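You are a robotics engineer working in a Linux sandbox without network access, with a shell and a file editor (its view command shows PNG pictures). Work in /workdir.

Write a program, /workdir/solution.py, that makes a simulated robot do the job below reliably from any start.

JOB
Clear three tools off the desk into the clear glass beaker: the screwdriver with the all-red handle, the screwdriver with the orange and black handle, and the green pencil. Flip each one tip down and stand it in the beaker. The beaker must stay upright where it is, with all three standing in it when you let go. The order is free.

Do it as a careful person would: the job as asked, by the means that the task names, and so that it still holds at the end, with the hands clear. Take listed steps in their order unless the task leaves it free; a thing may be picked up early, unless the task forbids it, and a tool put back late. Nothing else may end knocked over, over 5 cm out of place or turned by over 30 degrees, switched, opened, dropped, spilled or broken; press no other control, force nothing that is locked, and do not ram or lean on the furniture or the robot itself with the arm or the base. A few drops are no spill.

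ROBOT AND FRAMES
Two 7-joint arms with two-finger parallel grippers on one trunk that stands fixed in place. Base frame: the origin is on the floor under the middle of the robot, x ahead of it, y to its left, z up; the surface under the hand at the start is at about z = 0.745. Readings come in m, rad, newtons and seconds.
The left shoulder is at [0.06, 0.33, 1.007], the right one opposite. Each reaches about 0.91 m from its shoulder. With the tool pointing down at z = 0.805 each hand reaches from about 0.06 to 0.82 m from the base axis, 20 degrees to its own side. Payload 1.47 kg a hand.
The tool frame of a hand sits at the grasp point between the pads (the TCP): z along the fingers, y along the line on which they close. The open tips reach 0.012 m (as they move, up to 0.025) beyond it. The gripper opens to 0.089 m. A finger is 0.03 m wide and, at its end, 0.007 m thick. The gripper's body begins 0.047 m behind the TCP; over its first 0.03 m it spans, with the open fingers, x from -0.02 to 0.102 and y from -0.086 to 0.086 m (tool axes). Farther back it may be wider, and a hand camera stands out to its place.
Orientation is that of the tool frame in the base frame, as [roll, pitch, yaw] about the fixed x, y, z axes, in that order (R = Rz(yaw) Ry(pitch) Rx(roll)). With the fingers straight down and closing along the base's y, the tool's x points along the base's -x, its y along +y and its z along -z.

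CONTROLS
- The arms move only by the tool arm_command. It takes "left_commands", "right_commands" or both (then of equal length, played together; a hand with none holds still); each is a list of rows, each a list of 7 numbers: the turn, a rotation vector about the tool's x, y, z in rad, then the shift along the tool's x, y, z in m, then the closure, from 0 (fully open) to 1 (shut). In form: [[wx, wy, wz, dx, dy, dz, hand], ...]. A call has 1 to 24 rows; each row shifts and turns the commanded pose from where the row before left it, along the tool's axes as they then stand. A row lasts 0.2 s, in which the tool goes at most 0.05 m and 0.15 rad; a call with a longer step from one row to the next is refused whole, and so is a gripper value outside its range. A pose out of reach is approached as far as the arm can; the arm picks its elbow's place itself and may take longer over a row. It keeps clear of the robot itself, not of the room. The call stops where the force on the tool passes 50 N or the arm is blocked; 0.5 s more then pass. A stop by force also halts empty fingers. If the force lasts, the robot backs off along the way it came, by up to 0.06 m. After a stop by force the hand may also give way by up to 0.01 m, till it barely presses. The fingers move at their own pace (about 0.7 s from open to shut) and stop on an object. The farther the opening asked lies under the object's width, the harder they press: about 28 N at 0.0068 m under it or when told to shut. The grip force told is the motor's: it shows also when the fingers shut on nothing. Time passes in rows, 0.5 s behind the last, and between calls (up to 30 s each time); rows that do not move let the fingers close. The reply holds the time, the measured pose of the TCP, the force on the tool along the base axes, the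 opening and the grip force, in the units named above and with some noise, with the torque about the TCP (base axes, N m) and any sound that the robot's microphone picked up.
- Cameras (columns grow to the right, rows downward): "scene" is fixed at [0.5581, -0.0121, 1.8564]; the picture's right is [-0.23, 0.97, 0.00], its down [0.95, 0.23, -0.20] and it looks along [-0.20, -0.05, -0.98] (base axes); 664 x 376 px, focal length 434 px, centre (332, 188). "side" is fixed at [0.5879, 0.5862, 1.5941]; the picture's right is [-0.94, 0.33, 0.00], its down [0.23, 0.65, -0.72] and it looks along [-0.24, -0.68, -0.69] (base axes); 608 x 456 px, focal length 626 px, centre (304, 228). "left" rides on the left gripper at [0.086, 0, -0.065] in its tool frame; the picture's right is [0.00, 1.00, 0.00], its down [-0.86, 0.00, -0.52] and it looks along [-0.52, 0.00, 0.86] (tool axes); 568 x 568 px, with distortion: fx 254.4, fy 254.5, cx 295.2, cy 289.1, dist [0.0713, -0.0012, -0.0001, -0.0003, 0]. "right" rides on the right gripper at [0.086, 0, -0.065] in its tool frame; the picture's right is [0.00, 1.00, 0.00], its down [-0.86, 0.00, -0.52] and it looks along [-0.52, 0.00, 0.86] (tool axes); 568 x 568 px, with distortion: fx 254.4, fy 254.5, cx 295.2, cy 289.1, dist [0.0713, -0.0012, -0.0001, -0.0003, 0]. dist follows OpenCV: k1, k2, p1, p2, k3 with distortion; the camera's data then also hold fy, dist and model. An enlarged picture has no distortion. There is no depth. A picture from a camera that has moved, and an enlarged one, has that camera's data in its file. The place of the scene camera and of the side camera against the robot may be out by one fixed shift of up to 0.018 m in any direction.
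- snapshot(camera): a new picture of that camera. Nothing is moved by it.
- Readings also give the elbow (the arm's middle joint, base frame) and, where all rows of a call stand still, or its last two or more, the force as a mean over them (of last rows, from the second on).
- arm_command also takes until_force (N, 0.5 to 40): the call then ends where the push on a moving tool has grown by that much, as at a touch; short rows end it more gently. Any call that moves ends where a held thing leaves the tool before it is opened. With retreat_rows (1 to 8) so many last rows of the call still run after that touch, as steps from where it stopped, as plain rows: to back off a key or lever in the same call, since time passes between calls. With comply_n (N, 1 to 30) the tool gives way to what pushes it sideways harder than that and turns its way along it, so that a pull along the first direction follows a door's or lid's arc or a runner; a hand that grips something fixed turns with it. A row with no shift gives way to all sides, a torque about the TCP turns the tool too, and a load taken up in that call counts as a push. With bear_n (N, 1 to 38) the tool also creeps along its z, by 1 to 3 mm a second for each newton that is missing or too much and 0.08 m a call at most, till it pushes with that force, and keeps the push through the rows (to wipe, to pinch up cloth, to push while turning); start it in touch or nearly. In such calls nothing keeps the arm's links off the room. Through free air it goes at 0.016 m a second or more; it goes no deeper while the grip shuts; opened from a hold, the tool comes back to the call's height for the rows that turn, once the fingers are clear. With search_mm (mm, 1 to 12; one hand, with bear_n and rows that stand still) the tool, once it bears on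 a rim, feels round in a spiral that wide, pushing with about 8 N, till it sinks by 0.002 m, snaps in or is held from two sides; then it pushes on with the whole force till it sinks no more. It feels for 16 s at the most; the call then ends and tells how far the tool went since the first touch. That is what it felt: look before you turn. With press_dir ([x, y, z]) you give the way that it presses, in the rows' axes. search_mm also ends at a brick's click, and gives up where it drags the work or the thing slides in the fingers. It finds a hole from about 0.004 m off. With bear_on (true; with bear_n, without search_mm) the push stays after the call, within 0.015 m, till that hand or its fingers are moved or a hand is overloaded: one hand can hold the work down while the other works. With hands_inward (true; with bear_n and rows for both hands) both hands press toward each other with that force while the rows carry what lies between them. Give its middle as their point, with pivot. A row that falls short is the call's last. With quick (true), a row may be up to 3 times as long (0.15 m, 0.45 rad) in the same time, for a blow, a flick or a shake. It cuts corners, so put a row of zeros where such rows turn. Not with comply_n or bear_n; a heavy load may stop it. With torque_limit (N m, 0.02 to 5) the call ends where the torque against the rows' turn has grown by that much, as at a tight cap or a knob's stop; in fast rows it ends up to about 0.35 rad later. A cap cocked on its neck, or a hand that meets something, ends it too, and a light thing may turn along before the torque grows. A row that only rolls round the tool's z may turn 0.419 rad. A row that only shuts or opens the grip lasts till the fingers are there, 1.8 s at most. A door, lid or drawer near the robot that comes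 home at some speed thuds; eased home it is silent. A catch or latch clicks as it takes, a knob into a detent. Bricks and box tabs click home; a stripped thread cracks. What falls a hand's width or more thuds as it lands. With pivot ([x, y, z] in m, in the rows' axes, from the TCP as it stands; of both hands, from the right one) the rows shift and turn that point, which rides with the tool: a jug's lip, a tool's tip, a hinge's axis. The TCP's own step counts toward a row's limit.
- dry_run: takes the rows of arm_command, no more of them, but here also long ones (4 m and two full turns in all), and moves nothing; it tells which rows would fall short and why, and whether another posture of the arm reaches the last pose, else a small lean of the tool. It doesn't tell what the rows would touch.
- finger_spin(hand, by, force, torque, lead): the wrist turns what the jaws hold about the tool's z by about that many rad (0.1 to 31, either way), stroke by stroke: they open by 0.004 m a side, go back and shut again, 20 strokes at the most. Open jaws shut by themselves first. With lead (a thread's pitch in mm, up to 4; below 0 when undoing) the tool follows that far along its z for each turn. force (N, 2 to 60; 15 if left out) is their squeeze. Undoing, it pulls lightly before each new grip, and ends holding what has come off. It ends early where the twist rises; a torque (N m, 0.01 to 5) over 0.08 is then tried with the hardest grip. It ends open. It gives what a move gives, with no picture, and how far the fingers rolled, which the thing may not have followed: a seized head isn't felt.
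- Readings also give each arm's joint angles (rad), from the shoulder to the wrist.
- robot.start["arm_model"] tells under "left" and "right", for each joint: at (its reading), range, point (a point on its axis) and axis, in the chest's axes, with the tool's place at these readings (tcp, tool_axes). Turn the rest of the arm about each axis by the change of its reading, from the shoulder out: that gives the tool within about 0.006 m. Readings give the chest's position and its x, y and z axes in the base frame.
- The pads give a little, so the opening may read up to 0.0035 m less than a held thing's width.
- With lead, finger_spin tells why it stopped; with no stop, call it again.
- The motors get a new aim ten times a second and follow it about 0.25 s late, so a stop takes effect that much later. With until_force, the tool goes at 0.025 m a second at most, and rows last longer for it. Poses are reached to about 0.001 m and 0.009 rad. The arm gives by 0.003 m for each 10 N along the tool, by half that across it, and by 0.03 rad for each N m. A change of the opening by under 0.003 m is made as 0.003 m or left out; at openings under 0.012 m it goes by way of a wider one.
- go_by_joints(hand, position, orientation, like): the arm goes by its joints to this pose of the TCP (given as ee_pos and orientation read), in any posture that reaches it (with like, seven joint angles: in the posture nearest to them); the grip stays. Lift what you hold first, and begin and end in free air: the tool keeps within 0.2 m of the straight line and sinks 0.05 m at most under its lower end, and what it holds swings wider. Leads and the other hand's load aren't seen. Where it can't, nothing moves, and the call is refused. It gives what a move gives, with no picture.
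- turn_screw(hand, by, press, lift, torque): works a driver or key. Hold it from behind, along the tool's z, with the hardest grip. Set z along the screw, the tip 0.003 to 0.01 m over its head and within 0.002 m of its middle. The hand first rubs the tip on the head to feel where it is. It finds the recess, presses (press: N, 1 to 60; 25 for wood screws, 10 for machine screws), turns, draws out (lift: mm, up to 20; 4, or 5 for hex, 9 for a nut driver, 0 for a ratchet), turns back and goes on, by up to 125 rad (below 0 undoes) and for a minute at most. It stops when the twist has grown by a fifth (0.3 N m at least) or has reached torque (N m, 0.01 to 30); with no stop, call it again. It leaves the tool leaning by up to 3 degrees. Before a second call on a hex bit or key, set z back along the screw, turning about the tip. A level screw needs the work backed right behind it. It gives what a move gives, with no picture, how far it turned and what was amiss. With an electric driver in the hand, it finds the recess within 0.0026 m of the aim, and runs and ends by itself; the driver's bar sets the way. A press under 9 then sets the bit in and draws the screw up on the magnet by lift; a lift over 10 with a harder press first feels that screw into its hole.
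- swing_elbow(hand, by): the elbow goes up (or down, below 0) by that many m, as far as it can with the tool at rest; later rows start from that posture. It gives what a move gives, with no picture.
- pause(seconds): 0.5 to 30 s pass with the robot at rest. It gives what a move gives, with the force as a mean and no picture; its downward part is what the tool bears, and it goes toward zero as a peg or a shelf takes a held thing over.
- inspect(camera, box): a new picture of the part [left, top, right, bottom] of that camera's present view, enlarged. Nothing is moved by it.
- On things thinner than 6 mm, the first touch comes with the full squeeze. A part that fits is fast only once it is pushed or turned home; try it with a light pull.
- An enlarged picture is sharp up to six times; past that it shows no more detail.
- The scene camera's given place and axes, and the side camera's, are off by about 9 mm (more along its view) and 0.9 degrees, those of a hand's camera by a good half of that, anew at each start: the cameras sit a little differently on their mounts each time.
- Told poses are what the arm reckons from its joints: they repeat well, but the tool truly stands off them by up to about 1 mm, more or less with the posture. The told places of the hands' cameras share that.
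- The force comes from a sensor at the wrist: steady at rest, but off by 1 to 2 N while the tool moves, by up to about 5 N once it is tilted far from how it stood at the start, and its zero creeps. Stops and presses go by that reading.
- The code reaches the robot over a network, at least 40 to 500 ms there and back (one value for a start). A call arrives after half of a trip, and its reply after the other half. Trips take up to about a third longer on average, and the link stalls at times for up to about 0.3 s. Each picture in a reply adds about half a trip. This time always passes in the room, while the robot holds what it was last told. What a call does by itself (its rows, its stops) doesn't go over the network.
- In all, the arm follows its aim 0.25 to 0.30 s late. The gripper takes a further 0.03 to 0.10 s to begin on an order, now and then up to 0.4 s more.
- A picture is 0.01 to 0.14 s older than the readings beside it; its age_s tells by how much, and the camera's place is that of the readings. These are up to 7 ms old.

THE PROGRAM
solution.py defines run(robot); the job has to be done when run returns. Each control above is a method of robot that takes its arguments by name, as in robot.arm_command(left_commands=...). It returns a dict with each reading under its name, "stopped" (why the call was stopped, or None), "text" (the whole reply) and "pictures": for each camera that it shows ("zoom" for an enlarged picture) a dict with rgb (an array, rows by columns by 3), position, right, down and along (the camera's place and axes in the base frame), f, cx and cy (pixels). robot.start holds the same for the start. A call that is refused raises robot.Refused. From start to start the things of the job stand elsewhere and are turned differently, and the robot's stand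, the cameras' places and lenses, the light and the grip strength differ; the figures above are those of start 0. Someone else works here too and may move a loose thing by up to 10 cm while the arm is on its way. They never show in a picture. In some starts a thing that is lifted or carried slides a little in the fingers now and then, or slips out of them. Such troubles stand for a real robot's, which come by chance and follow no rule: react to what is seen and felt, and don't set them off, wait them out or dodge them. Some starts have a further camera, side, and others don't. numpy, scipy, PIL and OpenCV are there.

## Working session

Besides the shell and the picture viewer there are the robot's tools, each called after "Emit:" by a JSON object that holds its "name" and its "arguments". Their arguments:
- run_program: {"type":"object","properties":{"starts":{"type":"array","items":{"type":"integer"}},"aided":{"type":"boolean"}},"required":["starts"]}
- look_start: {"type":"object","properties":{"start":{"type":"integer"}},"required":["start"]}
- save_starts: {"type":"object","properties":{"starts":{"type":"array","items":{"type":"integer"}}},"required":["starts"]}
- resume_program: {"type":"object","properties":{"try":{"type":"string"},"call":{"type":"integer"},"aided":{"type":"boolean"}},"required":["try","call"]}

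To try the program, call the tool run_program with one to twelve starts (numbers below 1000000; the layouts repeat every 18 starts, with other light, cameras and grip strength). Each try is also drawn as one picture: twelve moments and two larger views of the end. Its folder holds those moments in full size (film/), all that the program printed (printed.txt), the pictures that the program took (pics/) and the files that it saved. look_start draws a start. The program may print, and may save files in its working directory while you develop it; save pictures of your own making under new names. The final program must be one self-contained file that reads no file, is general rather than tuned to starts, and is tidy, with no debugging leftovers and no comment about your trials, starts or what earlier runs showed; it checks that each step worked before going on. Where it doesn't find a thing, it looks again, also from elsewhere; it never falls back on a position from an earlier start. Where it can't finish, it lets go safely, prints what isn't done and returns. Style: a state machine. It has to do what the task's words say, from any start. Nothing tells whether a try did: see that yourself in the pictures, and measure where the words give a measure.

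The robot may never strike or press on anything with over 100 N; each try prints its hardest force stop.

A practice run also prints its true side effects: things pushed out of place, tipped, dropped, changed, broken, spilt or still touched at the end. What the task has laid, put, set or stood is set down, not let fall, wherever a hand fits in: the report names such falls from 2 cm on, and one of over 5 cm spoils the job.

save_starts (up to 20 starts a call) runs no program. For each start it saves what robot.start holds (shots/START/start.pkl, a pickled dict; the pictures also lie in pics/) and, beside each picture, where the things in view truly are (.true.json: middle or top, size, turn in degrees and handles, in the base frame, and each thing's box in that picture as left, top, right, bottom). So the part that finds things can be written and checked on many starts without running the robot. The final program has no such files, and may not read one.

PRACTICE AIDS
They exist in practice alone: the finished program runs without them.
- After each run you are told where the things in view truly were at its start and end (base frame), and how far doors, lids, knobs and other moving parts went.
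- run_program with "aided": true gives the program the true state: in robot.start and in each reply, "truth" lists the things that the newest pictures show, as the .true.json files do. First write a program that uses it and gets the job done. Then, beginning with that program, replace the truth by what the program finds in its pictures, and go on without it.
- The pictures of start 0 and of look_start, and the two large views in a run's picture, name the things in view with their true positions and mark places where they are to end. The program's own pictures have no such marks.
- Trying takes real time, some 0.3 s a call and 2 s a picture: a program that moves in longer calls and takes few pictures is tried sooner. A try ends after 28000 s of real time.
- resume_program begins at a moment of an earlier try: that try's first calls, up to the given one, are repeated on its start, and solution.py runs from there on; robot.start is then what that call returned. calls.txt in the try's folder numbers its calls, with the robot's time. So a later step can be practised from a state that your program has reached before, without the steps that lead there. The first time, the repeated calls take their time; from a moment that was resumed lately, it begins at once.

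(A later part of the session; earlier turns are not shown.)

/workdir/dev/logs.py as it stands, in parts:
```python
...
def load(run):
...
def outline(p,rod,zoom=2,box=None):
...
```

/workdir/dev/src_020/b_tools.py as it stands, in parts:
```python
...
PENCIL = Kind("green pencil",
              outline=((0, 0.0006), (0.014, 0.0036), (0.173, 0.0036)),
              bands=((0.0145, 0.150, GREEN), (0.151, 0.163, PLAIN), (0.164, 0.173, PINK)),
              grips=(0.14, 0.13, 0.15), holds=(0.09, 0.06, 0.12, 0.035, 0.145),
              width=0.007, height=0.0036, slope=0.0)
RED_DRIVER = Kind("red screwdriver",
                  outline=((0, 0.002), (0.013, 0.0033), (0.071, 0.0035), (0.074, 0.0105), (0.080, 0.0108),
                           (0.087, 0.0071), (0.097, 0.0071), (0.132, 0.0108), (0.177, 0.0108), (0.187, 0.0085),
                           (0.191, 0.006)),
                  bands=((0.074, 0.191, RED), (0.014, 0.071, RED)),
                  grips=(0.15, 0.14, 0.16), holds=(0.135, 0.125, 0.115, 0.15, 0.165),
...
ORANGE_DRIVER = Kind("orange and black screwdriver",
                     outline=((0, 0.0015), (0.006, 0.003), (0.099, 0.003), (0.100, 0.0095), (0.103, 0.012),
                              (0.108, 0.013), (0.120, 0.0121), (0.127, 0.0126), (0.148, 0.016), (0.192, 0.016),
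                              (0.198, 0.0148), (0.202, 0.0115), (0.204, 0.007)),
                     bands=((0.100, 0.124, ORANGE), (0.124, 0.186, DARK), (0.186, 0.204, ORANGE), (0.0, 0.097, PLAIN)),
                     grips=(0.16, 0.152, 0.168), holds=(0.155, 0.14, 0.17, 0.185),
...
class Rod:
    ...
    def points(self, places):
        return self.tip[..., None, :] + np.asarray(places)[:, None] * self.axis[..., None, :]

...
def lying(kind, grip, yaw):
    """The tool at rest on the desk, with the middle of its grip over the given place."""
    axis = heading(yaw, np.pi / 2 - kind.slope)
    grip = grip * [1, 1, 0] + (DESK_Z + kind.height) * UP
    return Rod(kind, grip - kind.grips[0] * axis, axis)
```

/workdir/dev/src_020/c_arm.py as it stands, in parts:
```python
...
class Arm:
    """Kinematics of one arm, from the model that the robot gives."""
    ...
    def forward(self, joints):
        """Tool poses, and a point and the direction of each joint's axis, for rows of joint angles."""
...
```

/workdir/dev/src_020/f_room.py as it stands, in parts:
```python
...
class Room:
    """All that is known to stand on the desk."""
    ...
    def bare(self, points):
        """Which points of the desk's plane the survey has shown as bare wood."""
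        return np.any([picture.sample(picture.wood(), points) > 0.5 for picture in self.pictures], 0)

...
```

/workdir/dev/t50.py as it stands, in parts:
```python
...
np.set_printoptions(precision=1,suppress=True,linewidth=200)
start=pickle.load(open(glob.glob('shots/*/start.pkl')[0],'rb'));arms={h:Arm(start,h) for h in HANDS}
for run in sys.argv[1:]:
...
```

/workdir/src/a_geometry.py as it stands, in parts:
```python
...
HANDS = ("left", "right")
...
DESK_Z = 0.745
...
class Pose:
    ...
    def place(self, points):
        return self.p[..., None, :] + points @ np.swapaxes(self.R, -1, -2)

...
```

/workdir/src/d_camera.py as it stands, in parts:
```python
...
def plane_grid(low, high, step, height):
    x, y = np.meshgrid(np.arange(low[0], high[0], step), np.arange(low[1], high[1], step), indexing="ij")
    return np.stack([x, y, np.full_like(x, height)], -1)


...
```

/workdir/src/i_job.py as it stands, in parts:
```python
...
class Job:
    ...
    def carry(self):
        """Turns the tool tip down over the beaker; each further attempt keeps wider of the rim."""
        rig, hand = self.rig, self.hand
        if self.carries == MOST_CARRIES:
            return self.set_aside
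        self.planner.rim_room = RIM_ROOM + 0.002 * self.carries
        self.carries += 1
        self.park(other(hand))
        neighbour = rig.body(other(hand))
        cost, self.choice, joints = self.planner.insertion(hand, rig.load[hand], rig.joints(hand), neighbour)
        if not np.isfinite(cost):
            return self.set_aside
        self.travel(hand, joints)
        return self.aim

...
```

Emit:
{"name": "run_program", "arguments": {"starts": [2012,123,126], "aided": true}}

```text
start 2012: the program ran to its end; ended at 468 s after 265 calls; force stops 0; side effects: none; picture: runs/027_start2012/film.png
truly, at the start (base frame, m): insulated screwdriver middle [0.678, -0.185, 0.755], turned 103.0 degrees; glass beaker middle [0.341, -0.009, 0.8], turned 85.0 degrees; cross screwdriver middle [0.245, 0.26, 0.76], turned -61.0 degrees; pencil middle [0.229, -0.234, 0.749], turned -81.0 degrees; speaker plug middle [0.478, 0.13, 0.752], turned -177.0 degrees; dummy load middle [0.558, 0.21, 0.781], turned -90.0 degrees; speaker lead middle [0.524, -0.015, 0.748]; fuse cap middle [0.544, -0.45, 0.896], turned -91.0 degrees; amplifier cord middle [0.611, -0.028, 0.768]; amplifier plug middle [0.655, 0.322, 0.793], turned -90.0 degrees; rectifier valve middle [0.587, -0.347, 0.833], turned -91.0 degrees
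truly, at the end (base frame, m): insulated screwdriver middle [0.329, -0.02, 0.843], turned -125.0 degrees; glass beaker middle [0.341, -0.009, 0.8], turned 85.0 degrees; cross screwdriver middle [0.355, 0.001, 0.847], turned -124.0 degrees; pencil middle [0.356, -0.006, 0.83], turned 171.0 degrees; amplifier standby switch middle [0.538, -0.534, 0.892], turned to 18.0 degrees (shut -18.0, open 18.0); amplifier power switch middle [0.539, -0.507, 0.886], turned to -18.0 degrees (shut -18.0, open 18.0); fuse cap middle [0.544, -0.45, 0.896], turned -91.0 degrees; right power valve retainer middle [0.57, -0.474, 0.857], turned to -0.0 degrees (shut 0.0, open 14.0); spare preamp valve middle [0.535, 0.545, 0.798], turned -90.0 degrees; spare rectifier valve middle [0.53, 0.66, 0.815], turned -90.0 degrees; valve shield middle [0.582, -0.567, 0.836], turned -91.0 degrees; power valve middle [0.584, -0.483, 0.831], turned -91.0 degrees; valve shield middle [0.581, -0.613, 0.836], turned -91.0 degrees; power valve middle [0.586, -0.413, 0.831], turned -91.0 degrees; valve rack middle [0.515, 0.6, 0.756], turned -90.0 degrees; valve shield middle [0.58, -0.658, 0.836], turned -91.0 degrees
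truly, parts that move: amplifier standby switch turns from -18 (shut) to 18 (open) degrees: 18 at the start, 18 to 18 on the way, 18 at the end; amplifier power switch turns from -18 (shut) to 18 (open) degrees: -18 at the start, -18 to -18 on the way, -18 at the end; bench outlet switch turns from -12 (shut) to 12 (open) degrees: -12 at the start, -12 to -12 on the way, -12 at the end; reverb knob turns from -140 (shut) to 140 (open) degrees: -50 at the start, -50 to -50 on the way, -50 at the end; bass knob turns from -140 (shut) to 140 (open) degrees: -50 at the start, -50 to -50 on the way, -50 at the end; rectifier retainer turns from 0 (shut) to 14 (open) degrees: -0 at the start, -0 to -0 on the way, -0 at the end; test button slides from 0 (shut) to 2 (open) mm: -0 at the start, -0 to -0 on the way, -0 at the end; valve type knob turns from -50 (shut) to 100 (open) degrees: -0 at the start, -0 to -0 on the way, -0 at the end
All three tools stand tip down in the beaker.

start 123: the program ran to its end; ended at 827 s after 421 calls; force stops 0; side effects: pencil on the floor; picture: runs/027_start123/film.png
truly, at the start (base frame, m): insulated screwdriver middle [0.678, -0.185, 0.755], turned 103.0 degrees; glass beaker middle [0.408, -0.041, 0.8], turned -10.0 degrees; cross screwdriver middle [0.252, -0.014, 0.76], turned 136.0 degrees; pencil middle [0.31, -0.261, 0.749], turned 55.0 degrees; fuse cap middle [0.544, -0.45, 0.896], turned -91.0 degrees; amplifier power switch middle [0.539, -0.507, 0.886], turned to -18.0 degrees (shut -18.0, open 18.0); amplifier standby switch middle [0.538, -0.534, 0.892], turned to 18.0 degrees (shut -18.0, open 18.0); rectifier valve middle [0.587, -0.347, 0.833], turned -91.0 degrees; power valve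 middle [0.586, -0.413, 0.831], turned -91.0 degrees; power valve middle [0.584, -0.483, 0.831], turned -91.0 degrees; amplifier chassis middle [0.636, -0.581, 0.858], turned -91.0 degrees; valve shield middle [0.582, -0.567, 0.836], turned -91.0 degrees; pine block middle [0.651, -0.315, 0.815], turned -94.0 degrees; reverb knob middle [0.734, -0.414, 0.89], turned to -50.0 degrees (shut -140.0, open 140.0); valve shield middle [0.581, -0.613, 0.836], turned -91.0 degrees; bass knob middle [0.732, -0.514, 0.89], turned to -50.0 degrees (shut -140.0, open 140.0)
truly, at the end (base frame, m): insulated screwdriver middle [0.413, -0.057, 0.843], turned -104.0 degrees; glass beaker middle [0.408, -0.041, 0.8], turned -10.0 degrees; cross screwdriver middle [0.4, -0.031, 0.85], turned -68.0 degrees; pencil middle [0.216, -0.615, 0.004], turned 176.0 degrees; amplifier standby switch middle [0.538, -0.534, 0.892], turned to 18.0 degrees (shut -18.0, open 18.0); amplifier power switch middle [0.539, -0.507, 0.886], turned to -18.0 degrees (shut -18.0, open 18.0); fuse cap middle [0.544, -0.45, 0.896], turned -91.0 degrees; right power valve retainer middle [0.57, -0.474, 0.857], turned to -0.0 degrees (shut 0.0, open 14.0); spare preamp valve middle [0.535, 0.545, 0.798], turned -90.0 degrees; spare rectifier valve middle [0.53, 0.66, 0.815], turned -90.0 degrees; valve shield middle [0.582, -0.567, 0.836], turned -91.0 degrees; power valve middle [0.584, -0.483, 0.831], turned -91.0 degrees; valve shield middle [0.581, -0.613, 0.836], turned -91.0 degrees; valve rack middle [0.515, 0.6, 0.756], turned -90.0 degrees; power valve middle [0.586, -0.413, 0.831], turned -91.0 degrees; spare power valve middle [0.53, 0.72, 0.817], turned -90.0 degrees
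truly, parts that move: amplifier power switch turns from -18 (shut) to 18 (open) degrees: -18 at the start, -18 to -18 on the way, -18 at the end; amplifier standby switch turns from -18 (shut) to 18 (open) degrees: 18 at the start, 18 to 18 on the way, 18 at the end; reverb knob turns from -140 (shut) to 140 (open) degrees: -50 at the start, -50 to -50 on the way, -50 at the end; bass knob turns from -140 (shut) to 140 (open) degrees: -50 at the start, -50 to -50 on the way, -50 at the end; bench outlet switch turns from -12 (shut) to 12 (open) degrees: -12 at the start, -12 to -12 on the way, -12 at the end; rectifier retainer turns from 0 (shut) to 14 (open) degrees: -0 at the start, -0 to -0 on the way, -0 at the end; left power valve retainer turns from 0 (shut) to 14 (open) degrees: -0 at the start, -0 to -0 on the way, -0 at the end; right power valve retainer turns from 0 (shut) to 14 (open) degrees: -0 at the start, -0 to -0 on the way, -0 at the end
lift: the right hand did not get through (stopped in row 10 (right hand): the held thing left the tool; the commanded pose is now the measured one)
The green pencil has slipped out of the fingers.
choose: neither hand has room to take the green pencil
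choose: neither hand has room to take the green pencil
Not done: the green pencil was not found.

start 126: the program ran to its end; ended at 634 s after 335 calls; force stops 0; side effects: none; picture: runs/027_start126/film.png
truly, at the start (base frame, m): insulated screwdriver middle [0.678, -0.235, 0.755], turned 103.0 degrees; glass beaker middle [0.395, -0.194, 0.8], turned -78.0 degrees; cross screwdriver middle [0.375, 0.113, 0.76], turned -135.0 degrees; pencil middle [0.263, -0.079, 0.749], turned 136.0 degrees; speaker plug middle [0.478, 0.08, 0.752], turned -177.0 degrees; fuse cap middle [0.544, -0.5, 0.896], turned -91.0 degrees; rectifier retainer middle [0.573, -0.388, 0.857], turned to -0.0 degrees (shut 0.0, open 14.0); dummy load middle [0.558, 0.16, 0.781], turned -90.0 degrees; speaker lead middle [0.524, -0.065, 0.748]; rectifier valve middle [0.587, -0.397, 0.833], turned -91.0 degrees; amplifier power switch middle [0.539, -0.557, 0.886], turned to -18.0 degrees (shut -18.0, open 18.0); power valve middle [0.586, -0.463, 0.831], turned -91.0 degrees; amplifier standby switch middle [0.538, -0.584, 0.892], turned to 18.0 degrees (shut -18.0, open 18.0); amplifier cord middle [0.611, -0.078, 0.768]; right power valve retainer middle [0.57, -0.524, 0.857], turned to -0.0 degrees (shut 0.0, open 14.0); note pad middle [0.738, -0.028, 0.857], turned -121.0 degrees
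truly, at the end (base frame, m): insulated screwdriver middle [0.396, -0.212, 0.843], turned -126.0 degrees; glass beaker middle [0.395, -0.194, 0.8], turned -78.0 degrees; cross screwdriver middle [0.387, -0.177, 0.846], turned -76.0 degrees; pencil middle [0.409, -0.186, 0.83], turned -171.0 degrees; fuse cap middle [0.544, -0.5, 0.896], turned -91.0 degrees; amplifier standby switch middle [0.538, -0.584, 0.892], turned to 18.0 degrees (shut -18.0, open 18.0); amplifier power switch middle [0.539, -0.557, 0.886], turned to -18.0 degrees (shut -18.0, open 18.0); right power valve retainer middle [0.57, -0.524, 0.857], turned to -0.0 degrees (shut 0.0, open 14.0); spare preamp valve middle [0.535, 0.495, 0.798], turned -90.0 degrees; power valve middle [0.584, -0.533, 0.831], turned -91.0 degrees; power valve middle [0.586, -0.463, 0.831], turned -91.0 degrees; valve shield middle [0.582, -0.617, 0.836], turned -91.0 degrees; valve rack middle [0.515, 0.55, 0.756], turned -90.0 degrees; rectifier valve middle [0.587, -0.397, 0.833], turned -91.0 degrees; valve shield middle [0.581, -0.663, 0.836], turned -91.0 degrees; amplifier chassis middle [0.636, -0.631, 0.858], turned -91.0 degrees
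truly, parts that move: rectifier retainer turns from 0 (shut) to 14 (open) degrees: -0 at the start, -0 to -0 on the way, -0 at the end; amplifier power switch turns from -18 (shut) to 18 (open) degrees: -18 at the start, -18 to -18 on the way, -18 at the end; amplifier standby switch turns from -18 (shut) to 18 (open) degrees: 18 at the start, 18 to 18 on the way, 18 at the end; right power valve retainer turns from 0 (shut) to 14 (open) degrees: -0 at the start, -0 to -0 on the way, -0 at the end; bench outlet switch turns from -12 (shut) to 12 (open) degrees: -12 at the start, -12 to -12 on the way, -12 at the end; test button slides from 0 (shut) to 2 (open) mm: -0 at the start, -0 to -0 on the way, -0 at the end; reverb knob turns from -140 (shut) to 140 (open) degrees: -50 at the start, -50 to -50 on the way, -50 at the end; left power valve retainer turns from 0 (shut) to 14 (open) degrees: -0 at the start, -0 to -0 on the way, -0 at the end
take: the green pencil is not seen under the hand
All three tools stand tip down in the beaker.
```

```bash
cd /workdir && sed -n 1,24p runs/027_start123/debug.txt | cut -c1-260; grep -A1 "^\[survey" runs/027_start123/debug.txt | cut -c1-200 | tail -14; cat > dev/t56.py <<'EOF'
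exec(open('dev/logs.py').read())
P=load('027_start123')
for p in P[6:16]:print(p.n,p.state,p.T['pencil']['centre'],p.T['pencil']['yaw'],'pencil' in p.fresh,p.hands['right'][0].p)
Q=[p for p in P if PENCIL in p.lying and p.n>60];print([(p.n,p.lying[PENCIL].tip.round(2),p.lying[PENCIL].axis.round(2)) for p in Q[::12]])
cv2.imwrite('dev/m.png',np.hstack([outline(q,q.lying[PENCIL],1) for q in (P[6],P[8])]+[P[12].rgb[...,::-1]]))
EOF
python3 dev/t56.py
```

```text
[survey] calls 1-26 t=44 cpu=18.4 mem=432
    [ 0.4072 -0.0405  0.755 ] beaker err [-0.8  0.5] ['gre err [-0.9  1.2 -1. ] lean 90 az -125 (true tilt 0 foot 0.745)', 'ora err [ 1.1 -0.5 -3. ] lean 88 az -44 (true tilt 0 foot 0.745)', 'red err [-3.3 -0.8 -0.8] lean 90 az -167 (true tilt 90 foot 0.74)'] 
[choose] calls 27-26 t=44 cpu=1.4 mem=432
    gre right [20.  0.] 0.14 0.031 1 gap 0.0451 carries 0
    again gre err [-1.3  2.  -0.4] lean 90 az -125 (true tilt 0 foot 0.745) q 1.00 d 0.0012
[reach] calls 27-31 t=73 cpu=0.3 mem=432
    again gre err [-1.5  1.2 -0.3] lean 90 az -125 (true tilt 0 foot 0.745) q 1.00 d 0.0008
    again gre err [-1.8  0.7 -0.4] lean 90 az -125 (true tilt 0 foot 0.745) q 0.93 d 0.0007
   call 38 stopped: stopped in row 7 (right hand): the force on the tool changed by as much as was asked; the  [0.1, -0.1, 0.4] 0.0308
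[take] calls 32-40 t=87 cpu=0.4 mem=432
    gap 0.0076 held [ 0.1302 -0.      0.0758] [-0.9378  0.     -0.3473]
   call 42 stopped: stopped in row 10 (right hand): the held thing left the tool; the commanded pose is now th [0.0, 0.0, 0.0] 0.0
   call 42 text: ['heard: thud, thud']
   TROUBLE lift Trouble('the right hand did not get through (stopped in row 10 (right hand): the held thing left the tool; the commanded pose is now the measured one)')
[lift] calls 41-42 t=92 cpu=0.0 mem=432
[recover] calls 43-44 t=95 cpu=0.1 mem=432
   !! swing left True off 0.18 [ 0.25 -0.32  0.18  2.09  0.61  1.25 -1.28] [ 0.82  0.03 -0.38  1.87  0.    0.66 -0.03] [ 0.65  0.03 -0.2   1.87 -0.    0.67 -0.02]
   !! swing right True off 0.19 [ 0.2  -0.32  0.22  2.09  0.63  1.26 -1.3 ] [ 1.05  0.03 -0.61  1.87  0.02  0.66 -0.03] [ 0.87  0.03 -0.43  1.87  0.01  0.66 -0.03]
[survey] calls 45-107 t=201 cpu=38.6 mem=584
    [ 0.4079 -0.0408  0.755 ] beaker err [-0.1  0.2] ['ora err [ 1.6 -0.1 -2.9] lean 87 az -44 (true tilt 0 foot 0.745)', 'red err [-3.4 -0.7 -0.7] lean 90 az -167 (true tilt 90 foot 0.74)'] standing []
[choose] calls 108-107 t=201 cpu=2.0 mem=584
    ora right [15.  0.] 0.152 0.057 1 gap 0.0167 carries 0
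    again ora err [ 1.  -0.9 -1.6] lean 88 az -44 (true tilt 0 foot 0.745) q 0.71 d 0.0036
[reach] calls 108-112 t=238 cpu=0.3 mem=584
[survey] calls 45-107 t=201 cpu=38.6 mem=584
    [ 0.4079 -0.0408  0.755 ] beaker err [-0.1  0.2] ['ora err [ 1.6 -0.1 -2.9] lean 87 az -44 (true tilt 0 foot 0.745)', 'red err [-3.4 -0.7 -0.7] lean 90 az -167 (true tilt 90 foot 0.74)'] standing 
--
[survey] calls 225-249 t=458 cpu=12.0 mem=651
    [ 0.4078 -0.0409  0.755 ] beaker err [-0.2  0.1] ['gre err [457.6 109.5 745. ] lean 90 az 88 (true tilt 126 foot -0.002)'] standing ['ora err [-3.1  3.5 -1.6] lean 24 az 112 (true tilt 63 foot 0.7
--
[survey] calls 263-322 t=592 cpu=40.2 mem=651
    [ 0.4076 -0.0405  0.755 ] beaker err [-0.4  0.5] [] standing ['ora err [-3.1  4.4 -1.1] lean 23 az 110 (true tilt 63 foot 0.751)', 'red err [-0.4 -0.8 -0.1] lean 22 az -109 (true tilt 23 foot 0.75
--
[survey] calls 323-347 t=659 cpu=13.0 mem=651
    [ 0.4078 -0.0405  0.755 ] beaker err [-0.2  0.5] ['gre err [412.3  67.1 744.6] lean 90 az 62 (true tilt 126 foot -0.002)'] standing ['ora err [-2.9  3.5 -1.4] lean 23 az 114 (true tilt 63 foot 0.7
--
[survey] calls 362-419 t=794 cpu=40.3 mem=651
    [ 0.4081 -0.0407  0.755 ] beaker err [0.1 0.3] [] standing ['ora err [-3.2  3.3 -1.3] lean 24 az 111 (true tilt 63 foot 0.751)', 'red err [-0.3 -0.2 -0.2] lean 22 az -109 (true tilt 23 foot 0.751)
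31 reach [0.31, -0.261, 0.749] 55.0 True [ 0.2735 -0.3105  1.0154]
35 take [0.31, -0.261, 0.749] 55.0 True [ 0.2725 -0.3101  0.8342]
37 take [0.31, -0.261, 0.749] 55.0 True [ 0.2738 -0.3111  0.7867]
53 survey [0.216, -0.615, 0.004] 176.0 True [ 0.27   -0.5197  1.0997]
56 survey [0.216, -0.615, 0.004] 176.0 True [ 0.27   -0.5198  1.0997]
59 survey [0.216, -0.615, 0.004] 176.0 True [ 0.27   -0.5198  1.0997]
65 survey [0.216, -0.615, 0.004] 176.0 True [ 0.3547 -0.3253  1.0457]
69 survey [0.216, -0.615, 0.004] 176.0 True [ 0.4414 -0.2     1.0597]
72 survey [0.216, -0.615, 0.004] 176.0 True [ 0.3309 -0.1112  1.0361]
78 survey [0.216, -0.615, 0.004] 176.0 True [ 0.2706 -0.5197  1.1004]
[(252, array([ 0.67, -0.59,  0.75]), array([ 0.03,  1.  , -0.01])), (357, array([ 0.59, -0.62,  0.75]), array([0.47, 0.88, 0.  ]))]
```

View /workdir/dev/m.png

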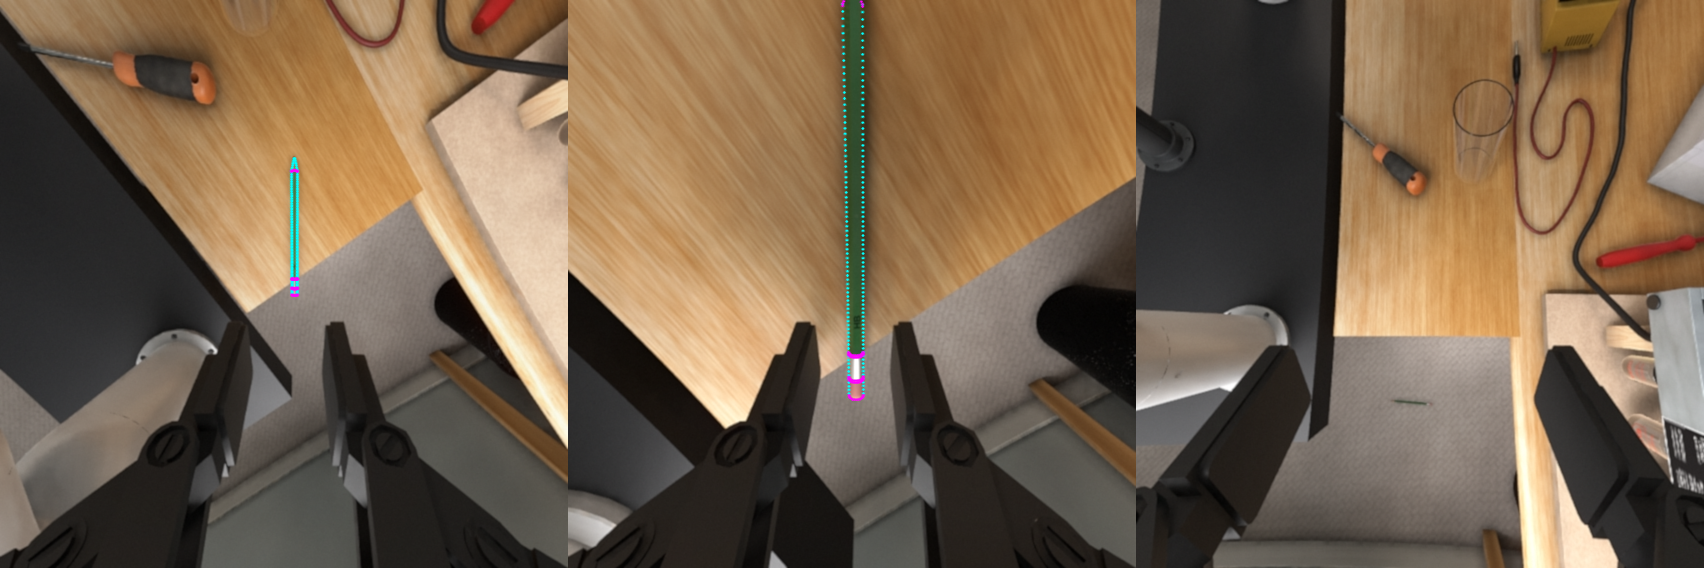

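```bash
cd /workdir && cat > dev/t57.py <<'EOF'
exec(open('dev/logs.py').read())
start=pickle.load(open(glob.glob('shots/*/start.pkl')[0],'rb'));arms={h:Arm(start,h) for h in HANDS}
ims=[]
for run in sys.argv[1:]:
    P=load(run);room=Room.__new__(Room);room.pictures=P[:6]
    grid=plane_grid((0.0,-0.6),(0.8,0.7),0.004,DESK_Z);b=room.bare(grid)
    im=np.repeat((b*120).astype(np.uint8)[...,None],3,2).copy()
    for p,q in zip(P,P[1:]):
        if p.state=='lift' and q.state in('aim','set_aside'):
            h=p.hand;L=p.hands[h][2];J=np.linspace(p.hands[h][3],q.hands[h][3],30);t=arms[h].forward(J)[0]
            m=t.place(L.points([0.6*L.kind.length]))[:,0];px=((m[:,:2]-[0,-0.6])/0.004)[:,::-1].astype(np.int32)
            col={PENCIL:(0,255,0),RED_DRIVER:(0,0,255),ORANGE_DRIVER:(0,160,255)}[L.kind]
            cv2.polylines(im,[px],False,col,1);cv2.circle(im,tuple(px[0]),3,col,-1)
    cv2.putText(im,run,(2,10),0,0.35,(255,255,255));ims.append(im)
while len(ims)%5:ims.append(ims[0]*0)
cv2.imwrite('dev/m.png',np.vstack([np.hstack(ims[i:i+5]) for i in range(0,len(ims),5)]))
EOF
python3 dev/t57.py $(cd runs; ls -d 023_* 020_* 019_* 027_start2012 027_start123)
```

```text
(no output)
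```

View /workdir/dev/m.png

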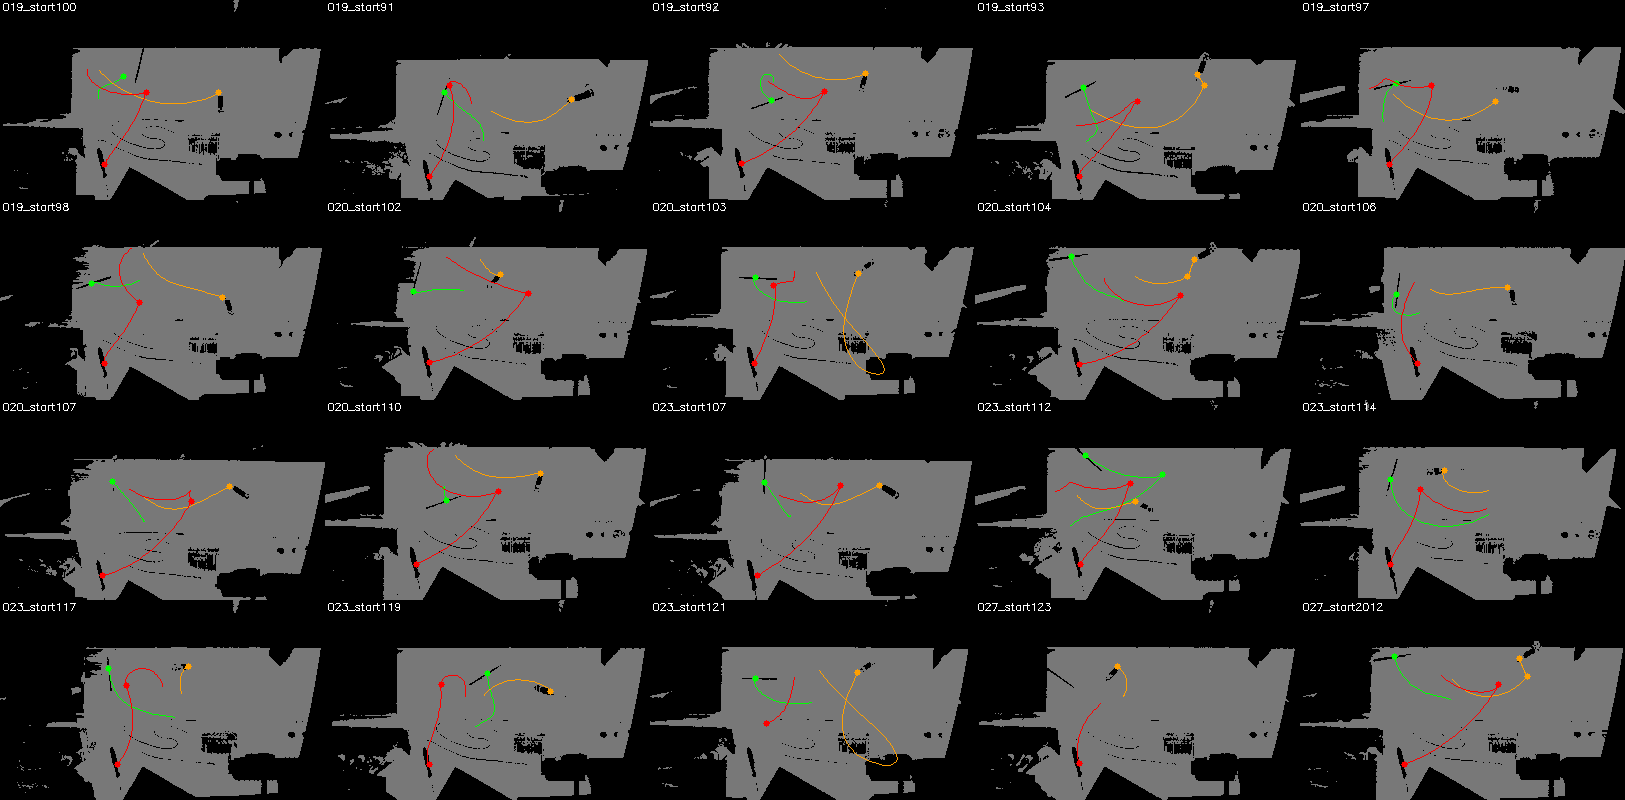

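```bash
cd /workdir; wc -l src/*.py; cat dev/build.sh; cat src/i_job.py
```

```text
  121 src/a_geometry.py
   85 src/b_tools.py
  145 src/c_arm.py
  219 src/d_camera.py
  249 src/e_finding.py
   85 src/f_room.py
  112 src/g_rig.py
  404 src/h_planner.py
  425 src/i_job.py
 1845 total
#!/bin/bash
cd /workdir
if [ "$1" = debug ]; then cat src/*.py dev/debug.py > solution.py; else cat src/*.py > solution.py; fi
python3 -c "import solution" && rm -rf __pycache__ && wc -l solution.py


# ------------------------------------------------------------------ the job

# For the left hand, mirrored for the right: the camera's place, what it looks at, and what is up in its picture.
SURVEY_VIEWS = [((0.36, 0.30, 1.15), (0.34, 0.24, DESK_Z), (0, -1, 0)),
                ((0.50, 0.20, 1.15), (0.42, 0.20, DESK_Z), (1, 0, 0)),
                ((0.27, 0.08, 1.12), (0.38, 0.12, DESK_Z), (-1, -0.6, 0))]
FURTHER_VIEWS = [((0.62, 0.25, 1.2), (0.64, 0.25, DESK_Z), (1, 0, 0)),
                 ((0.40, 0.00, 1.2), (0.36, 0.00, DESK_Z), (0, -1, 0)),
                 ((0.64, 0.05, 1.2), (0.66, 0.05, DESK_Z), (1, -0.5, 0)),
                 ((0.42, 0.48, 1.2), (0.36, 0.48, DESK_Z), (1, 0, 0))]
CHECK_VIEWS = [(0.12, 0.18), (-0.13, 0.15), (0.02, 0.23)]    # ahead of and beside the beaker
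ANY_TOP = heading(np.arange(0, 2 * np.pi, np.pi / 6))
MOST_TRIES = 10         # for each tool
MOST_CARRIES = 3        # for each grasp
MOST_SEARCHES = 2
MOST_TROUBLES = 20
BEAKER = "glass beaker"


class Job:
    """The state machine. Each state does one step, checks it and returns the next state."""

    def __init__(self, robot):
        self.rig, self.room = Rig(robot), Room()
        self.planner = Planner(self.rig, self.room)
        self.refusal = robot.Refused
        self.calibrated = False
        self.studied = []           # places among the clutter that have been looked at from all sides
        self.unseen = set()         # names of the things whose place no picture has confirmed
        self.tries = dict.fromkeys(KINDS, 0)
        self.searches = self.troubles = 0
        self.hand = self.kind = self.grasp = self.hover = self.choice = None
        self.carries = 0            # how often the tool in hand has been taken to the beaker

    def run(self):
        state = self.survey
        while state is not None:
            try:
                state = state()
            except (Trouble, self.refusal) as trouble:
                print(f"{state.__name__}: {trouble}")
                self.troubles += 1
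                state = self.recover if self.troubles < MOST_TROUBLES else self.give_up
        self.report()

    # ---- states

    def survey(self):
        """Finds the beaker and the tools; where one is missing, looks from further places."""
        room = self.room
        room.pictures = self.tour(SURVEY_VIEWS)
        if not self.calibrated:
            self.calibrated = calibrate(room.pictures, list(self.rig.lenses.values())) > 100
        self.take_stock()
        if self.unseen:
            room.pictures += self.tour(FURTHER_VIEWS)
            self.take_stock()
        if BEAKER in self.unseen:
            return self.search
        room.clutter.carve(room.pictures, room.lying.values())
        return self.carry if self.holding() else self.choose

    def search(self):
        """Has the survey made anew, from other places, while something is missing."""
        self.searches += 1
        return self.survey if self.searches <= MOST_SEARCHES else self.give_up

    def choose(self):
        """Picks the next tool, and the hand and grasp that get it into the beaker most easily."""
        waiting = [kind for kind in KINDS if kind in self.room.lying and self.tries[kind] < MOST_TRIES]
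        if not waiting:
            return self.search if self.unseen else self.finish
        self.planner.rim_room = RIM_ROOM
        for kind in waiting:
            self.study_surroundings(kind)
            plan = self.planner.approach(self.room.lying[kind], variety=2 * max(self.tries[kind] - 2, 0))
            if plan is not None:
                self.hand, self.grasp, self.hover, move_first = plan
                self.kind, self.carries = kind, MOST_CARRIES if move_first else 0
                self.tries[kind] += 1
                return self.reach
        for kind in waiting:
            self.tries[kind] += MOST_TRIES // 3
        self.studied.clear()
        raise Trouble("neither hand has room to take the " + " or the ".join(kind.name for kind in waiting))

    def reach(self):
        """Brings the hand over the tool and makes sure that things are still where they were."""
        self.park(other(self.hand))
        self.rig.set_gap(self.hand, self.grasp.opening)
        self.travel(self.hand, self.hover)
        picture, expected = self.rig.look(self.hand), self.room.lying[self.kind]
        rod = self.find_again(expected, [picture]) or search_lying(self.kind, [picture])
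        if rod is None:
            raise Trouble(f"the {self.kind.name} is not seen where it lay")
        self.room.lying[self.kind] = rod
        if self.beaker_moved([picture]):
            return self.survey
        return self.take if rod.distance_to(expected) < 0.012 else self.choose

    def take(self):
        """Goes down to the tool, looking again on the way, and shuts the fingers on it."""
        rig, hand, grasp, rod = self.rig, self.hand, self.grasp, self.room.lying[self.kind]
        if not rig.reaches(hand, grasp.path(rod)[1:]):
            return self.choose
        rig.move(hand, [grasp.pose(rod, 0.13)])
        for back, shift in ((0.06, 0.005), (0.012, 0.005), (0.0, 0.002)):
            if self.planner.grasp_gap(grasp, rod) < 0:
                raise Trouble(f"there is too little room beside the {self.kind.name}")
            stopped = rig.glide(hand, [grasp.pose(rod, back)], shift, touch=4)
            if stopped and np.linalg.norm(rig.pose(hand).p - grasp.pose(rod).p) > 0.004:
                raise Trouble(f"the hand met something on its way down to the {self.kind.name}")
            if back:
                least = GOOD if back > 0.03 else 0.7 * GOOD    # from close by, a handle hides its own end
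                expected, rod = rod, self.find_again(rod, [rig.look(hand)], least)
                if rod is None or rod.distance_to(expected) > 0.015:
                    raise Trouble(f"the {self.kind.name} is not seen under the hand")
                self.room.lying[self.kind] = rod
        if stopped:
            rig.glide(hand, [rig.pose(hand).shifted(0.001 * UP)])
        rig.set_gap(hand, 0)
        if not rig.grips(hand, self.kind):
            raise Trouble(f"the fingers did not shut on the {self.kind.name}")
        held = self.room.lying.pop(self.kind).seen_from(rig.pose(hand))
        rig.load[hand] = Rod(self.kind, held.tip * [1, 0, 1], unit(held.axis * [1, 0, 1]))
        return self.lift

    def lift(self):
        """Raises the tool along the way that the hand came, and sees how it sits in the fingers."""
        rig, hand = self.rig, self.hand
        rod = rig.load[hand].at(rig.pose(hand))
        rig.move(hand, [self.grasp.pose(rod, 0.02)], 0.004)
        rig.move(hand, [self.grasp.pose(rod, 0.13), self.grasp.hover(rod)], 0.015)
        self.see_load([rig.look(hand)])
        return self.carry

    def carry(self):
        """Turns the tool tip down over the beaker; each further attempt keeps wider of the rim."""
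        rig, hand = self.rig, self.hand
        if self.carries == MOST_CARRIES:
            return self.set_aside
        self.planner.rim_room = RIM_ROOM + 0.002 * self.carries
        self.carries += 1
        self.park(other(hand))
        neighbour = rig.body(other(hand))
        cost, self.choice, joints = self.planner.insertion(hand, rig.load[hand], rig.joints(hand), neighbour)
        if not np.isfinite(cost):
            return self.set_aside
        self.travel(hand, joints)
        return self.aim

    def aim(self):
        """Measures beaker and tool from both hands, and brings the tip just over the rim."""
        for _ in range(3):
            lookout = self.planner.lookout(other(self.hand), self.way())
            if lookout is not None:
                self.travel(other(self.hand), lookout)
            before = self.room.beaker
            if self.watch():
                break
        else:
            return self.survey
        if (np.linalg.norm(self.room.beaker - before) > 0.02 or not self.adjust()
                or not self.rig.reaches(self.hand, self.way().poses()[1:])):
            return self.carry
        self.rig.move(self.hand, [self.way().entry.shifted(0.02 * UP)], 0.012)
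        return self.insert

    def insert(self):
        """Lowers the tool until its tip touches the beaker's floor."""
        rig, hand = self.rig, self.hand
        for share in (0.0, 0.45, 0.85):
            before = self.room.beaker
            if not self.watch() or np.linalg.norm(self.room.beaker - before) > 0.01 or not self.adjust():
                raise Trouble("the way into the beaker is not as it was")
            way = self.way()
            rig.move(hand, [way.entry.towards(way.seated, share)], 0.005, touch=3)
        touched = rig.glide(hand, [way.seated.shifted(0.004 * UP), way.seated.shifted(-0.01 * UP)], 0.002, touch=2)
        self.check_grip()
        if abs(rig.load[hand].at(rig.pose(hand)).tip[2] - FLOOR_Z) > 0.006:
            self.watch()
        if not touched or abs(rig.load[hand].at(rig.pose(hand)).tip[2] - FLOOR_Z) > 0.01:
            raise Trouble(f"the tip of the {self.kind.name} did not come to rest on the beaker's floor")
        return self.release

    def release(self):
        """Lets the tool lean on the rim and draws the fingers back from it."""
        rig, hand, pose = self.rig, self.hand, self.rig.pose(self.hand)
        rig.set_gap(hand, self.kind.width + RELEASE_PLAY)
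        self.room.standing[self.kind], rig.load[hand] = rig.load[hand].at(pose), None
        self.unseen.add(self.kind.name)
        rig.move(hand, [pose.shifted(-0.04 * pose.R[:, 2])], 0.005)
        self.raise_hand(hand)
        return self.check

    def check(self):
        """Sees from both hands that all that has been put into the beaker stands in it."""
        room, pictures = self.room, [self.rig.look(other(self.hand))]
        for ahead, aside in CHECK_VIEWS:
            for hand in (self.hand, other(self.hand)):
                eye = room.beaker + [ahead, aside * side_of(hand), 0.39]
                pictures += self.view(hand, eye, room.beaker + 0.1 * UP, ANY_TOP)
            self.beaker_moved(pictures[-2:])
            found = {kind: self.find_standing(kind, pictures, guess) for kind, guess in room.standing.items()}
            if all(found.values()):
                room.standing = found
                self.unseen -= {kind.name for kind in found}
                return self.choose
        return self.survey

    def set_aside(self):
        """Lays the tool in hand down on a free place, to take it anew."""
        self.lay_down()
        rod = self.find_again(self.room.lying[self.kind], [self.rig.look(self.hand)])
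        if rod is None:
            return self.survey
        self.room.lying[self.kind] = rod
        return self.choose

    def recover(self):
        """Gets both hands up and clear after a step has failed, then takes stock again."""
        self.clear_hands()
        return self.survey

    def give_up(self):
        """Puts down what is held and clears away, as far as that can be done."""
        for step in (self.clear_hands, self.lay_down, self.finish):
            try:
                step()
            except (Trouble, self.refusal) as trouble:
                print(f"giving up: {trouble}")

    def finish(self):
        """Takes both hands well away from the beaker."""
        for hand in HANDS:
            self.park(hand)

    def report(self):
        left = [kind.name for kind in KINDS if kind not in self.room.standing and kind.name not in self.unseen]
        stood = [kind.name for kind in self.room.standing]
        for name in sorted(self.unseen):
            print(f"Not sure: the {name} was stood in the beaker but can't be made out there." if name in stood
                  else f"Not done: the {name} was not found.")
        for name in left:
            print(f"Not done: the {name} has not been stood in the beaker.")
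        if not left and not self.unseen:
            print("All three tools stand tip down in the beaker.")

    # ---- moving

    def travel(self, hand, goal):
        """A long move, high over the desk; where the arm refuses or strays, the way is planned anew."""
        self.raise_hand(hand)
        for detour in (False, False, True, True):
            if all(self.rig.swing(hand, leg) for leg in self.planner.route(hand, goal, detour)):
                return self.rig.settle(hand)
        raise Trouble(f"the {hand} arm does not follow the ways found for it")

    def park(self, hand):
        pose = Pose(np.array([0.27, 0.52 * side_of(hand), 1.1]), frame(-UP, np.array([0.0, -side_of(hand), 0.0])))
        if np.linalg.norm(self.rig.pose(hand).p - pose.p) > 0.03:
            joints = self.planner.posture(hand, [pose], self.rig.shape(hand), self.rig.body(other(hand)))[1]
            if joints is not None:
                self.travel(hand, joints)

    def raise_hand(self, hand):
        rig = self.rig
        if lowest(rig.shape(hand).at(rig.pose(hand))) < TRAVEL_Z - 0.01:
            way = next((way for way in self.planner.escapes(hand) if rig.reaches(hand, way)), None)
            if way is None:
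                raise Trouble(f"there is no way up for the {hand} hand")
            rig.move(hand, way, 0.012)

    def clear_hands(self):
        rig = self.rig
        for hand in HANDS:
            if rig.load[hand] and not rig.grips(hand, rig.load[hand].kind):
                print(f"The {rig.load[hand].kind.name} has slipped out of the fingers.")
                rig.load[hand] = None
            elif not rig.load[hand] and rig.asked_gap[hand] == 0:
                rig.set_gap(hand, self.grasp.opening)
            self.raise_hand(hand)

    def lay_down(self):
        rig, hand = self.rig, self.hand
        if not self.holding():
            return
        self.park(other(hand))
        joints, pose = self.planner.lay_down(hand)
        self.travel(hand, joints)
        rig.move(hand, [pose.shifted(0.04 * UP)], 0.015)
        if not rig.glide(hand, [pose.shifted(0.01 * UP)], 0.005, touch=3):
            rig.glide(hand, [pose.shifted(-0.006 * UP)], 0.002, touch=3)
        rig.set_gap(hand, self.kind.width + 2 * RELEASE_PLAY)
        self.room.lying[self.kind], rig.load[hand] = rig.load[hand].at(rig.pose(hand)), None
        rig.move(hand, [rig.pose(hand).shifted(0.04 * UP)], 0.008)
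        self.raise_hand(hand)

    def holding(self):
        return any(self.rig.load.values())

    def check_grip(self):
        if not self.rig.grips(self.hand, self.kind):
            raise Trouble(f"the {self.kind.name} is no longer held")

    def way(self):
        return insertions(self.choice[None], self.rig.load[self.hand], self.room.beaker)[0]

    def adjust(self):
        choice = self.planner.adjusted(self.hand, self.choice)
        if choice is not None:
            self.choice = choice
        return choice is not None

    # ---- looking

    def view(self, hand, eye, target, tops):
        """The picture from that place as a list; empty if the hand can't get there."""
        joints = self.planner.station(hand, eye, target, tops)
        if joints is None:
            return []
        self.rig.set_gap(hand, FULL_GAP)
        self.travel(hand, joints)
        return [self.rig.look(hand)]

    def tour(self, views):
        """Pictures from these places by each free hand; with every search the places lie farther afield."""
        pictures = []
        for hand in HANDS:
            if not self.rig.load[hand]:
                self.park(other(hand))
                for eye, target, top in np.array(views) * [1, side_of(hand), 1]:
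                    aside = 0.04 * self.searches * heading(RANDOM.uniform(0, 2 * np.pi), 1.2)
                    pictures += self.view(hand, eye + aside, target, [top])
        if not pictures:
            raise Trouble("no hand gets to a place to look from")
        return pictures

    def take_stock(self):
        """Searches the survey's pictures for everything. An unseen tool in the beaker is still kept clear of."""
        room, pictures = self.room, self.room.pictures
        beaker = search_beaker(pictures)
        if beaker is None:
            self.unseen.add(BEAKER)
            return
        room.place_beaker(beaker)
        guesses, room.lying, room.standing, self.unseen = room.standing, {}, {}, set()
        for kind in KINDS:
            if self.holding() and kind is self.kind:
                continue
            flat, upright = search_lying(kind, pictures), self.find_standing(kind, pictures, guesses.get(kind))
            if upright and not (flat and likeness(flat[None], pictures) > likeness(upright[None], pictures)):
                room.standing[kind] = upright
            elif flat:
                room.lying[kind] = flat
            else:
                self.unseen.add(kind.name)
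                if kind in guesses:
                    room.standing[kind] = guesses[kind]

    def study_surroundings(self, kind):
        """Looks from several sides at a tool that lies among the clutter, to learn how much room there is."""
        rod = self.room.lying[kind]
        place = rod.grip()
        if (self.room.clutter.gap(Balls(place[None] + 0.1 * UP, np.zeros(1))) > 0.1
                or any(np.linalg.norm(place - known) < 0.03 for known in self.studied)):
            return
        hand = HANDS[int(place[1] < 0)]
        self.park(other(hand))
        pictures = []
        for offset in ((0.06, -0.07), (-0.08, -0.03), (0.0, 0.09), (0.03, 0.22)):
            pictures += self.view(hand, place + [*offset, 0.39], place, heading(np.radians([0, 30, -30])))
        self.room.lying[kind] = self.find_again(rod, pictures) or search_lying(kind, pictures) or rod
        self.room.clutter.carve(pictures, self.room.lying.values())
        self.studied.append(place)

    def find_again(self, rod, pictures, least=GOOD):
        """The lying tool's place if it is at or near the expected one, else None."""
        rod = fit_lying(rod, pictures, 0.003)
        return rod if quality(rod, pictures) > least else None

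    def find_standing(self, kind, pictures, guess):
        """The tool's place if two pictures agree that it stands in the beaker, else None."""
        rod = search_standing(kind, self.room.beaker, pictures, guess)
        marks = evidence(rod, pictures, self.room.tools(without=kind))[1]
        return rod if stands_in(rod, self.room.beaker) and (marks > 0.7 * GOOD).sum() >= 2 else None

    def beaker_moved(self, pictures):
        """Takes note if the pictures show the beaker's rim somewhere else."""
        room = self.room
        found = search_beaker(pictures, room.beaker[:2] - 0.17, room.beaker[:2] + 0.17)
        if (found is None or np.linalg.norm(found - room.beaker) < 0.008
                or beaker_quality(found, pictures) < 0.2 + beaker_quality(fit_beaker(room.beaker, pictures), pictures)):
            return False
        print("The beaker is seen in another place.")
        room.place_beaker(found)
        return True

    def see_load(self, pictures):
        """Updates where the tool sits in the fingers. Tells whether the pictures show it."""
        self.check_grip()
        pose = self.rig.pose(self.hand)
        held = fit_held(self.rig.load[self.hand], pose, pictures)
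        seen = quality(held.at(pose), pictures) > GOOD
        if seen:
            self.rig.load[self.hand] = held
        return seen

    def watch(self):
        """Looks from both hands at the beaker and at the tool in hand. Tells whether both were seen."""
        room, pictures = self.room, [self.rig.look(other(self.hand)), self.rig.look(self.hand)]
        seen = self.see_load(pictures)
        screens = room.tools() + self.rig.load[self.hand].at(self.rig.pose(self.hand)).balls()
        self.beaker_moved(pictures[:1])
        centre = fit_beaker(room.beaker, pictures)
        if beaker_quality(centre, pictures, screens) < 0.7 * GOOD:
            return False
        room.beaker = centre
        return seen


def run(robot):
    Job(robot).run()
```

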